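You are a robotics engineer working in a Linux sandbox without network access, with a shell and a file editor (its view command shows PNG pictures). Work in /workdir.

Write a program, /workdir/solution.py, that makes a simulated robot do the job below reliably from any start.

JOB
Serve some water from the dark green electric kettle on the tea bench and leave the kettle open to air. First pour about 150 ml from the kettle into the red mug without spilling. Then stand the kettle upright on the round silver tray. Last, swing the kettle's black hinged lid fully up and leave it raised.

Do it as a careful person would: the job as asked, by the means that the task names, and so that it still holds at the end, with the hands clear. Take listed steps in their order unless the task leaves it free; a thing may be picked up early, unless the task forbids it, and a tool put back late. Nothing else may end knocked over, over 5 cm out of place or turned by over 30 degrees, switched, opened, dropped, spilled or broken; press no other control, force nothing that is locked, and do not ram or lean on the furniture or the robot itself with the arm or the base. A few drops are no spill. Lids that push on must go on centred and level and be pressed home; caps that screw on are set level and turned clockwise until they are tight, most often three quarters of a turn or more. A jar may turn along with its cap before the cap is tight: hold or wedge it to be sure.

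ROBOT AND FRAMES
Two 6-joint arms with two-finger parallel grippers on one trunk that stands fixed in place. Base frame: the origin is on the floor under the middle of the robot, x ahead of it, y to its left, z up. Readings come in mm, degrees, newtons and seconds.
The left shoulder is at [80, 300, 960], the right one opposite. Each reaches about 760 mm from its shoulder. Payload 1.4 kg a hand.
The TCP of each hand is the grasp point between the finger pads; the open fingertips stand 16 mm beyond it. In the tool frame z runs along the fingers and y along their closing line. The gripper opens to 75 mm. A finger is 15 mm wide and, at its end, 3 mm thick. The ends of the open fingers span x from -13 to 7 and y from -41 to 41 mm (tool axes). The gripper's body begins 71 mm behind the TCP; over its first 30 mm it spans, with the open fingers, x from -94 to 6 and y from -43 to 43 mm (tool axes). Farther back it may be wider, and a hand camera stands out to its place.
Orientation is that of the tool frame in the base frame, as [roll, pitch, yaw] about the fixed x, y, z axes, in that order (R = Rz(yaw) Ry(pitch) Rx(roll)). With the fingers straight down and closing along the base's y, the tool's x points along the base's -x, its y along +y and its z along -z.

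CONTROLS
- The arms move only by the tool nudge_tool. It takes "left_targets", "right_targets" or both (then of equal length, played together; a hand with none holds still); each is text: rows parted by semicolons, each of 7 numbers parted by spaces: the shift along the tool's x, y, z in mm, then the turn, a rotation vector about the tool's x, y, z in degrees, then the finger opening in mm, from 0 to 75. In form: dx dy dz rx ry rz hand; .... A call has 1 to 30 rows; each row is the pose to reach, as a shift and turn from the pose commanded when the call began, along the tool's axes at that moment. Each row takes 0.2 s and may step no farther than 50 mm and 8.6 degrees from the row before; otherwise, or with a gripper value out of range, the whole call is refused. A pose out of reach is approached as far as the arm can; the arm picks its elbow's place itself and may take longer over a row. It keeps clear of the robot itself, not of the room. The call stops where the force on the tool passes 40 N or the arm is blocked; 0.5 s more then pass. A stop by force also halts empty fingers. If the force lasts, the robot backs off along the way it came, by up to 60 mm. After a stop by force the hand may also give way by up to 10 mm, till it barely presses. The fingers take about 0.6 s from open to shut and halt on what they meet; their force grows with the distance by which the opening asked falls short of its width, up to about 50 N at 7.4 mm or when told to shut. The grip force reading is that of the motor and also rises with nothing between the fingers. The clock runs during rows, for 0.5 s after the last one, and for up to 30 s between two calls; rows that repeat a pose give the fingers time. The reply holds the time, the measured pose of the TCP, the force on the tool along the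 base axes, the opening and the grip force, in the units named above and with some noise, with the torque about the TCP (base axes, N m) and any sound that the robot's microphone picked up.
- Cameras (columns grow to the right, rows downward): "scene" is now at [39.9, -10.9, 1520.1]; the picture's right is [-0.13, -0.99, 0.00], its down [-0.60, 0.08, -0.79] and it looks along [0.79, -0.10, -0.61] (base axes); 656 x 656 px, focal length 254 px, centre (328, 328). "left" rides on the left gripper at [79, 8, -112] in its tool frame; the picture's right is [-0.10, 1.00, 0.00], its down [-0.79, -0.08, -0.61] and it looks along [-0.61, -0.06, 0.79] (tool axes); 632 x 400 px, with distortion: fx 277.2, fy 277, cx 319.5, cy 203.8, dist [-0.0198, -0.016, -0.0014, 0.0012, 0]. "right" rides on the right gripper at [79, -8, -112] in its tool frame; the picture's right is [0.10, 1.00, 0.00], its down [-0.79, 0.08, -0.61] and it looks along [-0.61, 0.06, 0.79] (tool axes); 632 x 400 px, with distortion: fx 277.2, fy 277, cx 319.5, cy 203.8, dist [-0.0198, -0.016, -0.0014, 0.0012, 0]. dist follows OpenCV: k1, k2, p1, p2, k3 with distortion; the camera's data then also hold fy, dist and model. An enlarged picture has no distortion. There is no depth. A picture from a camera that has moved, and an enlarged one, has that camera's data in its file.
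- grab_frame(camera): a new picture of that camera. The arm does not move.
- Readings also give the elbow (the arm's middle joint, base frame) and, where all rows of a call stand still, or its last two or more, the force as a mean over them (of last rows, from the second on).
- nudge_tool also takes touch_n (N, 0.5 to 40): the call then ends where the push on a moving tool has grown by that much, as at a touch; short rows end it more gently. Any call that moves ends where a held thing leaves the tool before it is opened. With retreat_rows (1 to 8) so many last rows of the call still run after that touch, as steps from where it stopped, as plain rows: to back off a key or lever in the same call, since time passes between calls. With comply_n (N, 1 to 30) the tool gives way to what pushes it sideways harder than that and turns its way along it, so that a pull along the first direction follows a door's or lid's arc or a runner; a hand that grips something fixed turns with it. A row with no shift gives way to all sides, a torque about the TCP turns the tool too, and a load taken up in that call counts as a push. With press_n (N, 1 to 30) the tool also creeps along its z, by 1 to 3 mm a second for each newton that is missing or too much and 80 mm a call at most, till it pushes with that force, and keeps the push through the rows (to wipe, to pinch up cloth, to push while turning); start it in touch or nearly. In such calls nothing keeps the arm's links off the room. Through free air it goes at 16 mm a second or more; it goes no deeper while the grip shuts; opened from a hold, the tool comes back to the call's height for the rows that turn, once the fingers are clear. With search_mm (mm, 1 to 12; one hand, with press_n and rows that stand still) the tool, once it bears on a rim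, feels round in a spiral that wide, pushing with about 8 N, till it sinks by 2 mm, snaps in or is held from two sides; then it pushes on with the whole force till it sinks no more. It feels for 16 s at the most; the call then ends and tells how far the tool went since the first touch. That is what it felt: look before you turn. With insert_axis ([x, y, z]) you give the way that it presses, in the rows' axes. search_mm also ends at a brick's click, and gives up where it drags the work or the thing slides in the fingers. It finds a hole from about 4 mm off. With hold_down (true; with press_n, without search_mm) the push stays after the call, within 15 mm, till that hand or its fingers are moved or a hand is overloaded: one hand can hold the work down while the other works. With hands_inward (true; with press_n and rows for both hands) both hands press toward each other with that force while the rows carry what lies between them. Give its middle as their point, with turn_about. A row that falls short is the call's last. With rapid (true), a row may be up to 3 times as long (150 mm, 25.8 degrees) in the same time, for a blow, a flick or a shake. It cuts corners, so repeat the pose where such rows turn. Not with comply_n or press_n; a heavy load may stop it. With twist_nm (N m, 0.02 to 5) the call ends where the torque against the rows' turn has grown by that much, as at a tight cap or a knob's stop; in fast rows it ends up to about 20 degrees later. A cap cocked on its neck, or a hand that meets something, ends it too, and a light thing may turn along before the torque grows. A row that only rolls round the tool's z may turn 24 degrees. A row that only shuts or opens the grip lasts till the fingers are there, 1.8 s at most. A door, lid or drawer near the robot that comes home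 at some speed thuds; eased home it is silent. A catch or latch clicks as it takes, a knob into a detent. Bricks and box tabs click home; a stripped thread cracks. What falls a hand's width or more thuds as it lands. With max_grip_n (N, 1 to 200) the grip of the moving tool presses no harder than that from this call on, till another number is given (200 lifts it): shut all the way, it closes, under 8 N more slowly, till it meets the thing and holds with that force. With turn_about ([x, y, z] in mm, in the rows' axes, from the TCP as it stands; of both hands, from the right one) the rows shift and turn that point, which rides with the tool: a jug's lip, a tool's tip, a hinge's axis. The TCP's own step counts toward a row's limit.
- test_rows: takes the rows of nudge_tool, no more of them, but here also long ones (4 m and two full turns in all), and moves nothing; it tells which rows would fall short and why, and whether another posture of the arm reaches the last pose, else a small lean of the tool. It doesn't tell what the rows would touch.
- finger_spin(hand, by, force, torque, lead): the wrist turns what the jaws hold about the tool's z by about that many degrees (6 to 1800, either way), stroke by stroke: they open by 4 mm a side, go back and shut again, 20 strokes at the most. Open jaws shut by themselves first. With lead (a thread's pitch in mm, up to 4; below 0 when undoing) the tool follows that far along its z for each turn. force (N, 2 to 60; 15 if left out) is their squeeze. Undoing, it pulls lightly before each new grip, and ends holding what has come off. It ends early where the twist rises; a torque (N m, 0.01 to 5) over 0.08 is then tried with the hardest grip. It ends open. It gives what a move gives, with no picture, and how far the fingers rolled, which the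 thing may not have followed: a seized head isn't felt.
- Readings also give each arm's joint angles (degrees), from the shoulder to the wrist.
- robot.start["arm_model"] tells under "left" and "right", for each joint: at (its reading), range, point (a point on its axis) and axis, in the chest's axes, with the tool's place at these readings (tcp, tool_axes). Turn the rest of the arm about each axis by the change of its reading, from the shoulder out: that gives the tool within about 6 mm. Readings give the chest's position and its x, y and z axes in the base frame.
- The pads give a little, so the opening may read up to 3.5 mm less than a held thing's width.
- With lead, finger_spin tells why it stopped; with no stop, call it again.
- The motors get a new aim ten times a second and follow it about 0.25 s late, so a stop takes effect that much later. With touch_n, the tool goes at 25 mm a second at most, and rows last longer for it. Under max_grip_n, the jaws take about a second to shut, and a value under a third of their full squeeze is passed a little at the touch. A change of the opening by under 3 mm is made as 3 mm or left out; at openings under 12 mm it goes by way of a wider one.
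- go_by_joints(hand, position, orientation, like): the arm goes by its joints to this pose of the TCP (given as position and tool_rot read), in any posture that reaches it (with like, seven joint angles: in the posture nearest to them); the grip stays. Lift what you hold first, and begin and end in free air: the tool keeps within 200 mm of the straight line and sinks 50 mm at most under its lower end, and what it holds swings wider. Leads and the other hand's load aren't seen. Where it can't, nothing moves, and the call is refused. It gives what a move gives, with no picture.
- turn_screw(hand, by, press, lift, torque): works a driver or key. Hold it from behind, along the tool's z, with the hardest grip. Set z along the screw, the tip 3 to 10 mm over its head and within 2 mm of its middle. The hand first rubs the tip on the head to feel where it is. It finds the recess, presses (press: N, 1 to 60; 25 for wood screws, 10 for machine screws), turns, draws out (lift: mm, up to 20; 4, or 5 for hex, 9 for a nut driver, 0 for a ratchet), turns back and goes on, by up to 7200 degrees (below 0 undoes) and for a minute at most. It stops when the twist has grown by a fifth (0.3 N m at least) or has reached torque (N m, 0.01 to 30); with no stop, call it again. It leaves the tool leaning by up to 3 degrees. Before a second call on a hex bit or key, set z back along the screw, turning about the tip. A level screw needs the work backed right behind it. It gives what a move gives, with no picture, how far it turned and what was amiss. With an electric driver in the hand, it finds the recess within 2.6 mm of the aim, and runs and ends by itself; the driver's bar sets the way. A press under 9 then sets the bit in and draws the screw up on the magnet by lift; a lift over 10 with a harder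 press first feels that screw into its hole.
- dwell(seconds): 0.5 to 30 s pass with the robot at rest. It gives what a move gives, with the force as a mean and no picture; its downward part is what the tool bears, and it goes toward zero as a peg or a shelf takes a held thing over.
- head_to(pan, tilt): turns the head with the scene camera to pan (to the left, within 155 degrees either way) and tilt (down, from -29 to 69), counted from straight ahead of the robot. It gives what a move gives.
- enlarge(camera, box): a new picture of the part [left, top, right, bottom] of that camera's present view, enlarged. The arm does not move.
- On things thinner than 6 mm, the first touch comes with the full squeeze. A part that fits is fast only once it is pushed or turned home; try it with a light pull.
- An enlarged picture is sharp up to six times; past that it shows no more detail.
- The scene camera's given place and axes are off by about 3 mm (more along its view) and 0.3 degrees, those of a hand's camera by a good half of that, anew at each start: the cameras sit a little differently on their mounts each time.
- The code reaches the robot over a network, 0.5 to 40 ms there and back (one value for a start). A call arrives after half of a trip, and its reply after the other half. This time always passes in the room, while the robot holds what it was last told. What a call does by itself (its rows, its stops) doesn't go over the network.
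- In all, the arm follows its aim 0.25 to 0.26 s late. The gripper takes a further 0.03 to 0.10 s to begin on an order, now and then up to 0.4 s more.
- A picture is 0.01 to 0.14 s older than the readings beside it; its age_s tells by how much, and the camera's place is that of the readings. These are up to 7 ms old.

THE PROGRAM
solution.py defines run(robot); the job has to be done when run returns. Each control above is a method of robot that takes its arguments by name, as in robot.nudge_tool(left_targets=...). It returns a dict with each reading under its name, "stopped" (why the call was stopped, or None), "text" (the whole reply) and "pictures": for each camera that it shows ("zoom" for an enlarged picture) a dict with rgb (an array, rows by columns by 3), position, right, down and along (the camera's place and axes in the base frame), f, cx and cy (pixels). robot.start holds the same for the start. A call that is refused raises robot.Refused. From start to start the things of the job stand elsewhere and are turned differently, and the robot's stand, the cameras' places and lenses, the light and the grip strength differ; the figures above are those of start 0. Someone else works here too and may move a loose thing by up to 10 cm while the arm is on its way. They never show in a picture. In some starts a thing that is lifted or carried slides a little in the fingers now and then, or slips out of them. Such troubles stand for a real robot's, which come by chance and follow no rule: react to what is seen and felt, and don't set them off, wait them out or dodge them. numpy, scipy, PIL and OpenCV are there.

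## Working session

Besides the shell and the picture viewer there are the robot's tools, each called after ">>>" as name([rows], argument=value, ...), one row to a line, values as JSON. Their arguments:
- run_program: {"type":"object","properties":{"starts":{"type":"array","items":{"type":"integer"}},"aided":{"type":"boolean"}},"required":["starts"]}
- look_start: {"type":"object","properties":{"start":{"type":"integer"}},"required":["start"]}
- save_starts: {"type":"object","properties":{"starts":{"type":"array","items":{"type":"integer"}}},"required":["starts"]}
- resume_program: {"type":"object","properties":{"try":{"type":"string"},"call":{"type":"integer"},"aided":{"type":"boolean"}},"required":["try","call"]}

Start 0 reads:
clock: 0.0
left_position: [308.2, 300.7, 885.0]
left_tool_rot: [179.8, 0.7, 179.7]
left_wrist_force: [0.6, 0.5, -1.0]
left_torque: [0.01, 0.0, 0.01]
left_grip_width: 74.9
left_finger_force: 0.0
left_joint angles: [0.0, 7.9, 0.0, 118.2, 53.3, 90.2, -0.3]
left_elbow: [116.0, 300.0, 1222.0]
right_position: [306.1, -301.3, 884.1]
right_tool_rot: [-179.9, 0.1, -179.9]
right_wrist_force: [-0.4, -0.6, 0.3]
right_torque: [-0.03, -0.02, -0.05]
right_grip_width: 74.9
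right_finger_force: 0.0
right_joint angles: [-0.2, 8.0, 0.0, 118.3, 53.6, 90.1, -0.3]
right_elbow: [117.1, -300.0, 1221.1]
chest position: [0.0, 0.1, 960.1]
chest axes: [[1.0, 0.0, 0.0], [0.0, 1.0, 0.0], [0.0, 0.0, 1.0]]
head pan, tilt: [-7.3, 37.5]
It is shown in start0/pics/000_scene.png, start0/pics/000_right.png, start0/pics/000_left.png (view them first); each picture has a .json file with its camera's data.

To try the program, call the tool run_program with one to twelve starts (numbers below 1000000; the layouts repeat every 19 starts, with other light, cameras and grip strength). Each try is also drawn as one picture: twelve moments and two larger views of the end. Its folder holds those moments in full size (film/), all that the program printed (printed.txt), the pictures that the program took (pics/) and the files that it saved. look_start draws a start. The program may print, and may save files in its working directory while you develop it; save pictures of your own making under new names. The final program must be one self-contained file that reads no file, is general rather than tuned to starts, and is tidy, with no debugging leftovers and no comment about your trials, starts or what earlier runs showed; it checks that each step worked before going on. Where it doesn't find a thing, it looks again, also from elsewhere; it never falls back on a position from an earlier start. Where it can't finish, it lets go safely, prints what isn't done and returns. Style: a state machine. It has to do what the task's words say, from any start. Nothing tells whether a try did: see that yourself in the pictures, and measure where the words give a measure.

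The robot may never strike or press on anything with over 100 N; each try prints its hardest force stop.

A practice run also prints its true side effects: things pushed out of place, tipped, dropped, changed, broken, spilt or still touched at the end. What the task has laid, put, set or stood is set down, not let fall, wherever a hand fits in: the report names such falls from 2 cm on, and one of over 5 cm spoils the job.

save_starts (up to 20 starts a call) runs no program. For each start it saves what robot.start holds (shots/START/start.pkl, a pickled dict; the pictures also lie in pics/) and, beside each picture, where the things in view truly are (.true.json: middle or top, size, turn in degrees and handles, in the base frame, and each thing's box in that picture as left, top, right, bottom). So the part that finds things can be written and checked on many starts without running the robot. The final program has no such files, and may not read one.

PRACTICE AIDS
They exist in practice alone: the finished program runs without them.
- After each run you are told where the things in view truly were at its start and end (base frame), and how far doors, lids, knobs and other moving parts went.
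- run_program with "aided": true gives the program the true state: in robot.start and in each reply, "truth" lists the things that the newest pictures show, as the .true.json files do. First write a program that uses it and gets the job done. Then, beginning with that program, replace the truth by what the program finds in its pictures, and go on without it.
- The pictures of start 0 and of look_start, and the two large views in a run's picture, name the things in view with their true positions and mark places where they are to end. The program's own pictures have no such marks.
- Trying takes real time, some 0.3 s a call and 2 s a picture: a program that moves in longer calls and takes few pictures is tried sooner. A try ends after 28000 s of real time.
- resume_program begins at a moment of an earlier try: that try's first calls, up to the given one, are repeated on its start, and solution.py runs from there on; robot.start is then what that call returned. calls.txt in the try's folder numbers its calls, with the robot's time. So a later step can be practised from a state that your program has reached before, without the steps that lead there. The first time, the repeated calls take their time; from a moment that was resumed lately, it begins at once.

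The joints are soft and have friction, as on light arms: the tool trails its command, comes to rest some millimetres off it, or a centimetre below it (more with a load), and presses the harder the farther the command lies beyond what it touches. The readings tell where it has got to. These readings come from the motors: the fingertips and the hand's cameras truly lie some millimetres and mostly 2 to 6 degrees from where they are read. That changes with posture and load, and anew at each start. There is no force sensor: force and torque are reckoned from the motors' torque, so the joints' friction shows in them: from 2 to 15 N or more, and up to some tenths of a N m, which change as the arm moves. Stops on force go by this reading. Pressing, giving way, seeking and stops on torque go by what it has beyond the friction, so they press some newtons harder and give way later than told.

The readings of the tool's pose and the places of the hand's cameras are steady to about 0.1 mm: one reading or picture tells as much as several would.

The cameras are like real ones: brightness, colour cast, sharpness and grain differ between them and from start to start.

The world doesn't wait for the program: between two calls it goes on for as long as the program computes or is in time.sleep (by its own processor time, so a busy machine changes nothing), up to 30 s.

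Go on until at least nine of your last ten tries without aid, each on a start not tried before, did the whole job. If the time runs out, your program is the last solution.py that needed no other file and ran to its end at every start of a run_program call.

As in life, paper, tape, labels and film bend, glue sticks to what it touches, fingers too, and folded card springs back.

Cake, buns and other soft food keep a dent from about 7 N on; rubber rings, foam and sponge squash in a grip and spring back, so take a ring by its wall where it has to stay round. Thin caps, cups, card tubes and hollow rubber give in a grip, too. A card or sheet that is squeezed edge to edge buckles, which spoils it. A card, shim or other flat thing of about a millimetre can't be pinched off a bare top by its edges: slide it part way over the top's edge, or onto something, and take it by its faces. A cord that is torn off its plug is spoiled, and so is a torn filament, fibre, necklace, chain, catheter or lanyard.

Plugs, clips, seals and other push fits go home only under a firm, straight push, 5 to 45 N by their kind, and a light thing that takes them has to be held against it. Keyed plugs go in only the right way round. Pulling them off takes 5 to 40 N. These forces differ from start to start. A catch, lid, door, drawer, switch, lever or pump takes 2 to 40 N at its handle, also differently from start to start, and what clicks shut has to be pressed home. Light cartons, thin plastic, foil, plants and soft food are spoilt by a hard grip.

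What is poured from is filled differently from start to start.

```bash
cd /workdir; ls -laR . | head -50; cat start0/pics/*.json; nproc; free -g; python3 -c "import cv2, scipy, numpy; print(cv2.__version__, scipy.__version__, numpy.__version__)"; pip list 2>/dev/null
```

```text
.:
total 16
drwxr-xr-x  4 agent agent 4096 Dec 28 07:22 .
drwxr-xr-x 22 root  root  4096 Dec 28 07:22 ..
drwxr-xr-x  2 agent agent 4096 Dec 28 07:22 pics
drwxr-xr-x  3 agent agent 4096 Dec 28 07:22 start0

./pics:
total 8
drwxr-xr-x 2 agent agent 4096 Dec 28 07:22 .
drwxr-xr-x 4 agent agent 4096 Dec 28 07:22 ..

./start0:
total 12
drwxr-xr-x 3 agent agent 4096 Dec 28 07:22 .
drwxr-xr-x 4 agent agent 4096 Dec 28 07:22 ..
drwxr-xr-x 2 agent agent 4096 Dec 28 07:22 pics

./start0/pics:
total 1320
drwxr-xr-x 2 agent agent   4096 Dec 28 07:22 .
drwxr-xr-x 3 agent agent   4096 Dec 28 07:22 ..
-rw-r--r-- 1 agent agent    275 Jan  1  1970 000_left.json
-rw-r--r-- 1 agent agent 360589 Jan  1  1970 000_left.png
-rw-r--r-- 1 agent agent    275 Jan  1  1970 000_right.json
-rw-r--r-- 1 agent agent 327753 Jan  1  1970 000_right.png
-rw-r--r-- 1 agent agent    194 Jan  1  1970 000_scene.json
-rw-r--r-- 1 agent agent 631457 Jan  1  1970 000_scene.png
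{"position": [229.1, 308.4, 996.2], "right": [0.1029, 0.9946, 0.0042], "down": [0.7788, -0.0832, 0.6217], "along": [0.6187, -0.0607, -0.7833], "f": 277.2, "cx": 319.5, "cy": 203.8, "fy": 277.0, "dist": [-0.0198, -0.016, -0.0014, 0.0012, 0], "model": "radial", "age_s": 0.095}{"position": [226.6, -309.1, 996.3], "right": [-0.0987, 0.9951, -0.001], "down": [0.7852, 0.0786, 0.6142], "along": [0.6113, 0.0598, -0.7892], "f": 277.2, "cx": 319.5, "cy": 203.8, "fy": 277.0, "dist": [-0.0198, -0.016, -0.0014, 0.0012, 0], "model": "radial", "age_s": 0.099}{"position": [39.9, -10.9, 1520.1], "right": [-0.1265, -0.992, 0.0], "down": [-0.6037, 0.077, -0.7935], "along": [0.7871, -0.1004, -0.6086], "f": 253.9, "cx": 328.0, "cy": 328.0, "age_s": 0.083}2
               total        used        free      shared  buff/cache   available
Mem:               3           0           3           0           0           3
Swap:              0           0           0
4.12.0 1.16.1 2.3.5
```

View /workdir/start0/pics/000_scene.png

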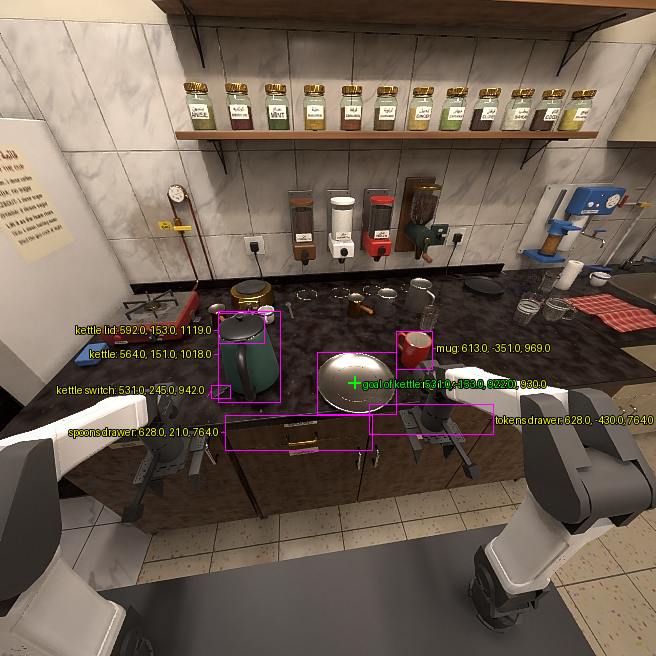

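View /workdir/start0/pics/000_right.png

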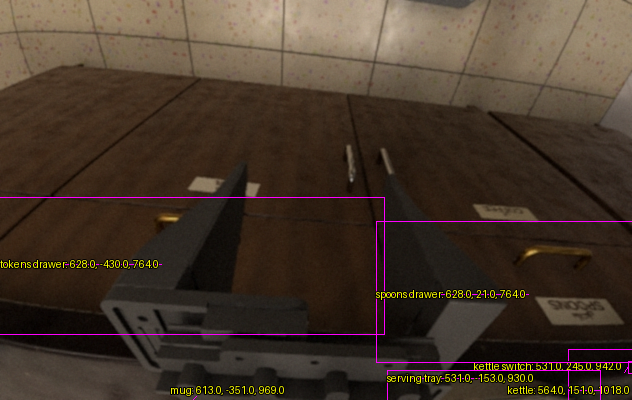

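View /workdir/start0/pics/000_left.png

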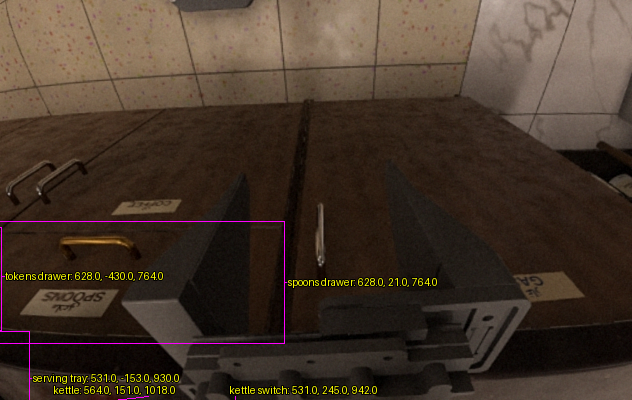

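>>> save_starts(starts=[0,1,2,3,4,5,6,7,8,9,10,11,12,13,14,15,16,17,18])

```text
shots/0: start.pkl, pics/000_scene.true.json, pics/000_right.true.json, pics/000_left.true.json
shots/1: start.pkl, pics/000_scene.true.json, pics/000_right.true.json, pics/000_left.true.json
shots/2: start.pkl, pics/000_scene.true.json, pics/000_right.true.json, pics/000_left.true.json
shots/3: start.pkl, pics/000_scene.true.json, pics/000_right.true.json, pics/000_left.true.json
shots/4: start.pkl, pics/000_scene.true.json, pics/000_right.true.json, pics/000_left.true.json
shots/5: start.pkl, pics/000_scene.true.json, pics/000_right.true.json, pics/000_left.true.json
shots/6: start.pkl, pics/000_scene.true.json, pics/000_right.true.json, pics/000_left.true.json
shots/7: start.pkl, pics/000_scene.true.json, pics/000_right.true.json, pics/000_left.true.json
shots/8: start.pkl, pics/000_scene.true.json, pics/000_right.true.json, pics/000_left.true.json
shots/9: start.pkl, pics/000_scene.true.json, pics/000_right.true.json, pics/000_left.true.json
shots/10: start.pkl, pics/000_scene.true.json, pics/000_right.true.json, pics/000_left.true.json
shots/11: start.pkl, pics/000_scene.true.json, pics/000_right.true.json, pics/000_left.true.json
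shots/12: start.pkl, pics/000_scene.true.json, pics/000_right.true.json, pics/000_left.true.json
shots/13: start.pkl, pics/000_scene.true.json, pics/000_right.true.json, pics/000_left.true.json
shots/14: start.pkl, pics/000_scene.true.json, pics/000_right.true.json, pics/000_left.true.json
shots/15: start.pkl, pics/000_scene.true.json, pics/000_right.true.json, pics/000_left.true.json
shots/16: start.pkl, pics/000_scene.true.json, pics/000_right.true.json, pics/000_left.true.json
shots/17: start.pkl, pics/000_scene.true.json, pics/000_right.true.json, pics/000_left.true.json
shots/18: start.pkl, pics/000_scene.true.json, pics/000_right.true.json, pics/000_left.true.json
```

```bash
cd /workdir; ls shots/0 shots/0/pics; cat shots/0/pics/000_scene.true.json; echo; python3 -c "
import pickle
s=pickle.load(open('shots/0/start.pkl','rb'))
for k,v in s.items():
    if k=='pictures':
        for c,p in v.items(): print(c,{a:(b if a!='rgb' else b.shape) for a,b in p.items()})
    else: print(k,repr(v))
"
```

```text
shots/0:
pics
start.pkl

shots/0/pics:
000_left.json
000_left.png
000_left.true.json
000_right.json
000_right.png
000_right.true.json
000_scene.json
000_scene.png
000_scene.true.json
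{"time_s": 0.0, "things": [{"name": "kettle", "centre": [564.0, 151.0, 1018.0], "size": [219.0, 156.0, 196.0], "yaw": -174.0, "tilt": 0, "foot_top_z": [920.0, 1116.0], "handles": [[471.0, 142.0, 1033.0]], "box": [218, 311, 280, 402]}, {"name": "mug", "centre": [613.0, -351.0, 969.0], "size": [117.0, 78.0, 98.0], "yaw": 30.0, "tilt": 0, "foot_top_z": [920.0, 1018.0], "handles": [[657.0, -325.0, 976.0]], "box": [396, 331, 432, 369]}, {"name": "serving tray", "top": [531.0, -153.0, 922.0], "size": [140.0, 140.0], "yaw": 94.0}, {"name": "kettle lid", "centre": [592.0, 153.0, 1119.0], "handles": [[608.0, 155.0, 1142.0]], "moves": "turns", "axis": [0.1, -1.0, 0.0], "pivot": [534.0, 148.0, 1119.0], "now": -0.0, "shut_open": [0.0, 82.0], "box": [218, 313, 264, 343]}, {"name": "kettle switch", "centre": [531.0, 245.0, 942.0], "handles": [[528.0, 249.0, 946.0]], "moves": "turns", "axis": [-0.82, -0.58, 0.0], "pivot": [553.0, 213.0, 942.0], "now": -0.0, "shut_open": [0.0, 14.0], "box": [211, 385, 230, 398]}, {"name": "serving tray", "centre": [531.0, -153.0, 930.0], "size": [230.0, 230.0, 20.0], "yaw": 94.0, "tilt": 0, "foot_top_z": [920.0, 940.0], "box": [317, 352, 396, 414]}, {"name": "tokens drawer", "centre": [628.0, -430.0, 764.0], "handles": [[450.0, -430.0, 762.0]], "moves": "slides", "axis": [-1.0, 0.0, 0.0], "now": 0.0, "shut_open": [0.0, 336.0], "box": [369, 404, 493, 434]}, {"name": "spoons drawer", "centre": [628.0, 21.0, 764.0], "handles": [[450.0, 21.0, 762.0]], "moves": "slides", "axis": [-1.0, 0.0, 0.0], "now": 0.0, "shut_open": [0.0, 336.0], "box": [225, 415, 372, 450]}]}
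stopped None
text 'clock: 0.0\nleft_position: [308.2, 300.7, 885.0]\nleft_tool_rot: [179.8, 0.7, 179.7]\nleft_wrist_force: [0.6, 0.5, -1.0]\nleft_torque: [0.01, 0.0, 0.01]\nleft_grip_width: 74.9\nleft_finger_force: 0.0\nleft_joint angles: [0.0, 7.9, 0.0, 118.2, 53.3, 90.2, -0.3]\nleft_elbow: [116.0, 300.0, 1222.0]\nright_position: [306.1, -301.3, 884.1]\nright_tool_rot: [-179.9, 0.1, -179.9]\nright_wrist_force: [-0.4, -0.6, 0.3]\nright_torque: [-0.03, -0.02, -0.05]\nright_grip_width: 74.9\nright_finger_force: 0.0\nright_joint angles: [-0.2, 8.0, 0.0, 118.3, 53.6, 90.1, -0.3]\nright_elbow: [117.1, -300.0, 1221.1]\nchest position: [0.0, 0.1, 960.1]\nchest axes: [[1.0, 0.0, 0.0], [0.0, 1.0, 0.0], [0.0, 0.0, 1.0]]\nhead pan, tilt: [-7.3, 37.5]'
clock 0.0
left_position [308.2, 300.7, 885.0]
left_tool_rot [179.8, 0.7, 179.7]
left_wrist_force [0.6, 0.5, -1.0]
left_torque [0.01, 0.0, 0.01]
left_grip_width 74.9
left_finger_force 0.0
left_joint angles [0.0, 7.9, 0.0, 118.2, 53.3, 90.2, -0.3]
left_elbow [116.0, 300.0, 1222.0]
right_position [306.1, -301.3, 884.1]
right_tool_rot [-179.9, 0.1, -179.9]
right_wrist_force [-0.4, -0.6, 0.3]
right_torque [-0.03, -0.02, -0.05]
right_grip_width 74.9
right_finger_force 0.0
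right_joint angles [-0.2, 8.0, 0.0, 118.3, 53.6, 90.1, -0.3]
right_elbow [117.1, -300.0, 1221.1]
chest position [0.0, 0.1, 960.1]
chest axes [[1.0, 0.0, 0.0], [0.0, 1.0, 0.0], [0.0, 0.0, 1.0]]
head pan, tilt [-7.3, 37.5]
scene {'position': array([  39.9,  -10.9, 1520.1]), 'right': array([-0.1265, -0.992 ,  0.    ]), 'down': array([-0.6037,  0.077 , -0.7935]), 'along': array([ 0.7871, -0.1004, -0.6086]), 'f': 253.9, 'cx': 328.0, 'cy': 328.0, 'age_s': 0.083, 'rgb': (656, 656, 3)}
right {'position': array([ 226.6, -309.1,  996.3]), 'right': array([-0.0987,  0.9951, -0.001 ]), 'down': array([0.7852, 0.0786, 0.6142]), 'along': array([ 0.6113,  0.0598, -0.7892]), 'f': 277.2, 'cx': 319.5, 'cy': 203.8, 'fy': 277.0, 'dist': array([-0.0198, -0.016 , -0.0014,  0.0012,  0.    ]), 'model': 'radial', 'age_s': 0.099, 'rgb': (400, 632, 3)}
left {'position': array([229.1, 308.4, 996.2]), 'right': array([0.1029, 0.9946, 0.0042]), 'down': array([ 0.7788, -0.0832,  0.6217]), 'along': array([ 0.6187, -0.0607, -0.7833]), 'f': 277.2, 'cx': 319.5, 'cy': 203.8, 'fy': 277.0, 'dist': array([-0.0198, -0.016 , -0.0014,  0.0012,  0.    ]), 'model': 'radial', 'age_s': 0.095, 'rgb': (400, 632, 3)}
arm_model {'left': {'at': [-0.03, 7.87, 0.0, 118.19, 53.27, 90.16, -0.32], 'range': [[-148.0, 173.0], [-88.0, 118.0], [0.0, 0.0], [2.0, 175.0], [-88.0, 88.0], [2.0, 178.0], [-118.0, 118.0]], 'point': [[60.0, 300.0, -40.9], [80.0, 300.0, 0.0], [80.0, 300.0, 0.0], [116.1, 300.0, 261.5], [349.5, 300.1, 165.8], [389.9, 300.2, 92.3], [350.8, 300.3, 56.5]], 'axis': [[0.0, 0.0, -1.0], [-0.0005, 1.0, 0.0], [0.0, 0.0, 0.0], [-0.0005, 1.0, 0.0], [-0.0005, 1.0, 0.0], [0.9999, 0.0005, 0.0117], [-0.0117, -0.0028, 0.9999]], 'slides': [False, False, False, False, False, False, False], 'tcp': [308.3, 300.8, -75.0], 'tool_axes':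 [[-0.9999, 0.005, -0.0117], [0.005, 1.0, 0.0028], [0.0117, 0.0028, -0.9999]]}, 'right': {'at': [-0.18, 8.02, 0.0, 118.33, 53.55, 90.07, -0.27], 'range': [[-148.0, 173.0], [-88.0, 118.0], [0.0, 0.0], [2.0, 175.0], [-88.0, 88.0], [2.0, 178.0], [-118.0, 118.0]], 'point': [[60.0, -300.0, -40.9], [80.0, -300.0, 0.0], [80.0, -300.0, 0.0], [116.8, -300.2, 261.4], [349.7, -300.9, 164.5], [389.3, -301.0, 90.6], [349.9, -301.0, 55.2]], 'axis': [[0.0, 0.0, 1.0], [0.0032, 1.0, 0.0], [0.0, 0.0, 0.0], [0.0032, 1.0, 0.0], [0.0032, 1.0, 0.0], [-1.0, 0.0032, -0.0016], [0.0016, -0.0012, -1.0]], 'slides': [False, False, False, False, False, False, False], 'tcp': [306.1, -301.2, -75.9], 'tool_axes': [[-1.0, -0.0016, -0.0016], [-0.0016, 1.0, -0.0012], [0.0016, -0.0012, -1.0]]}}
```

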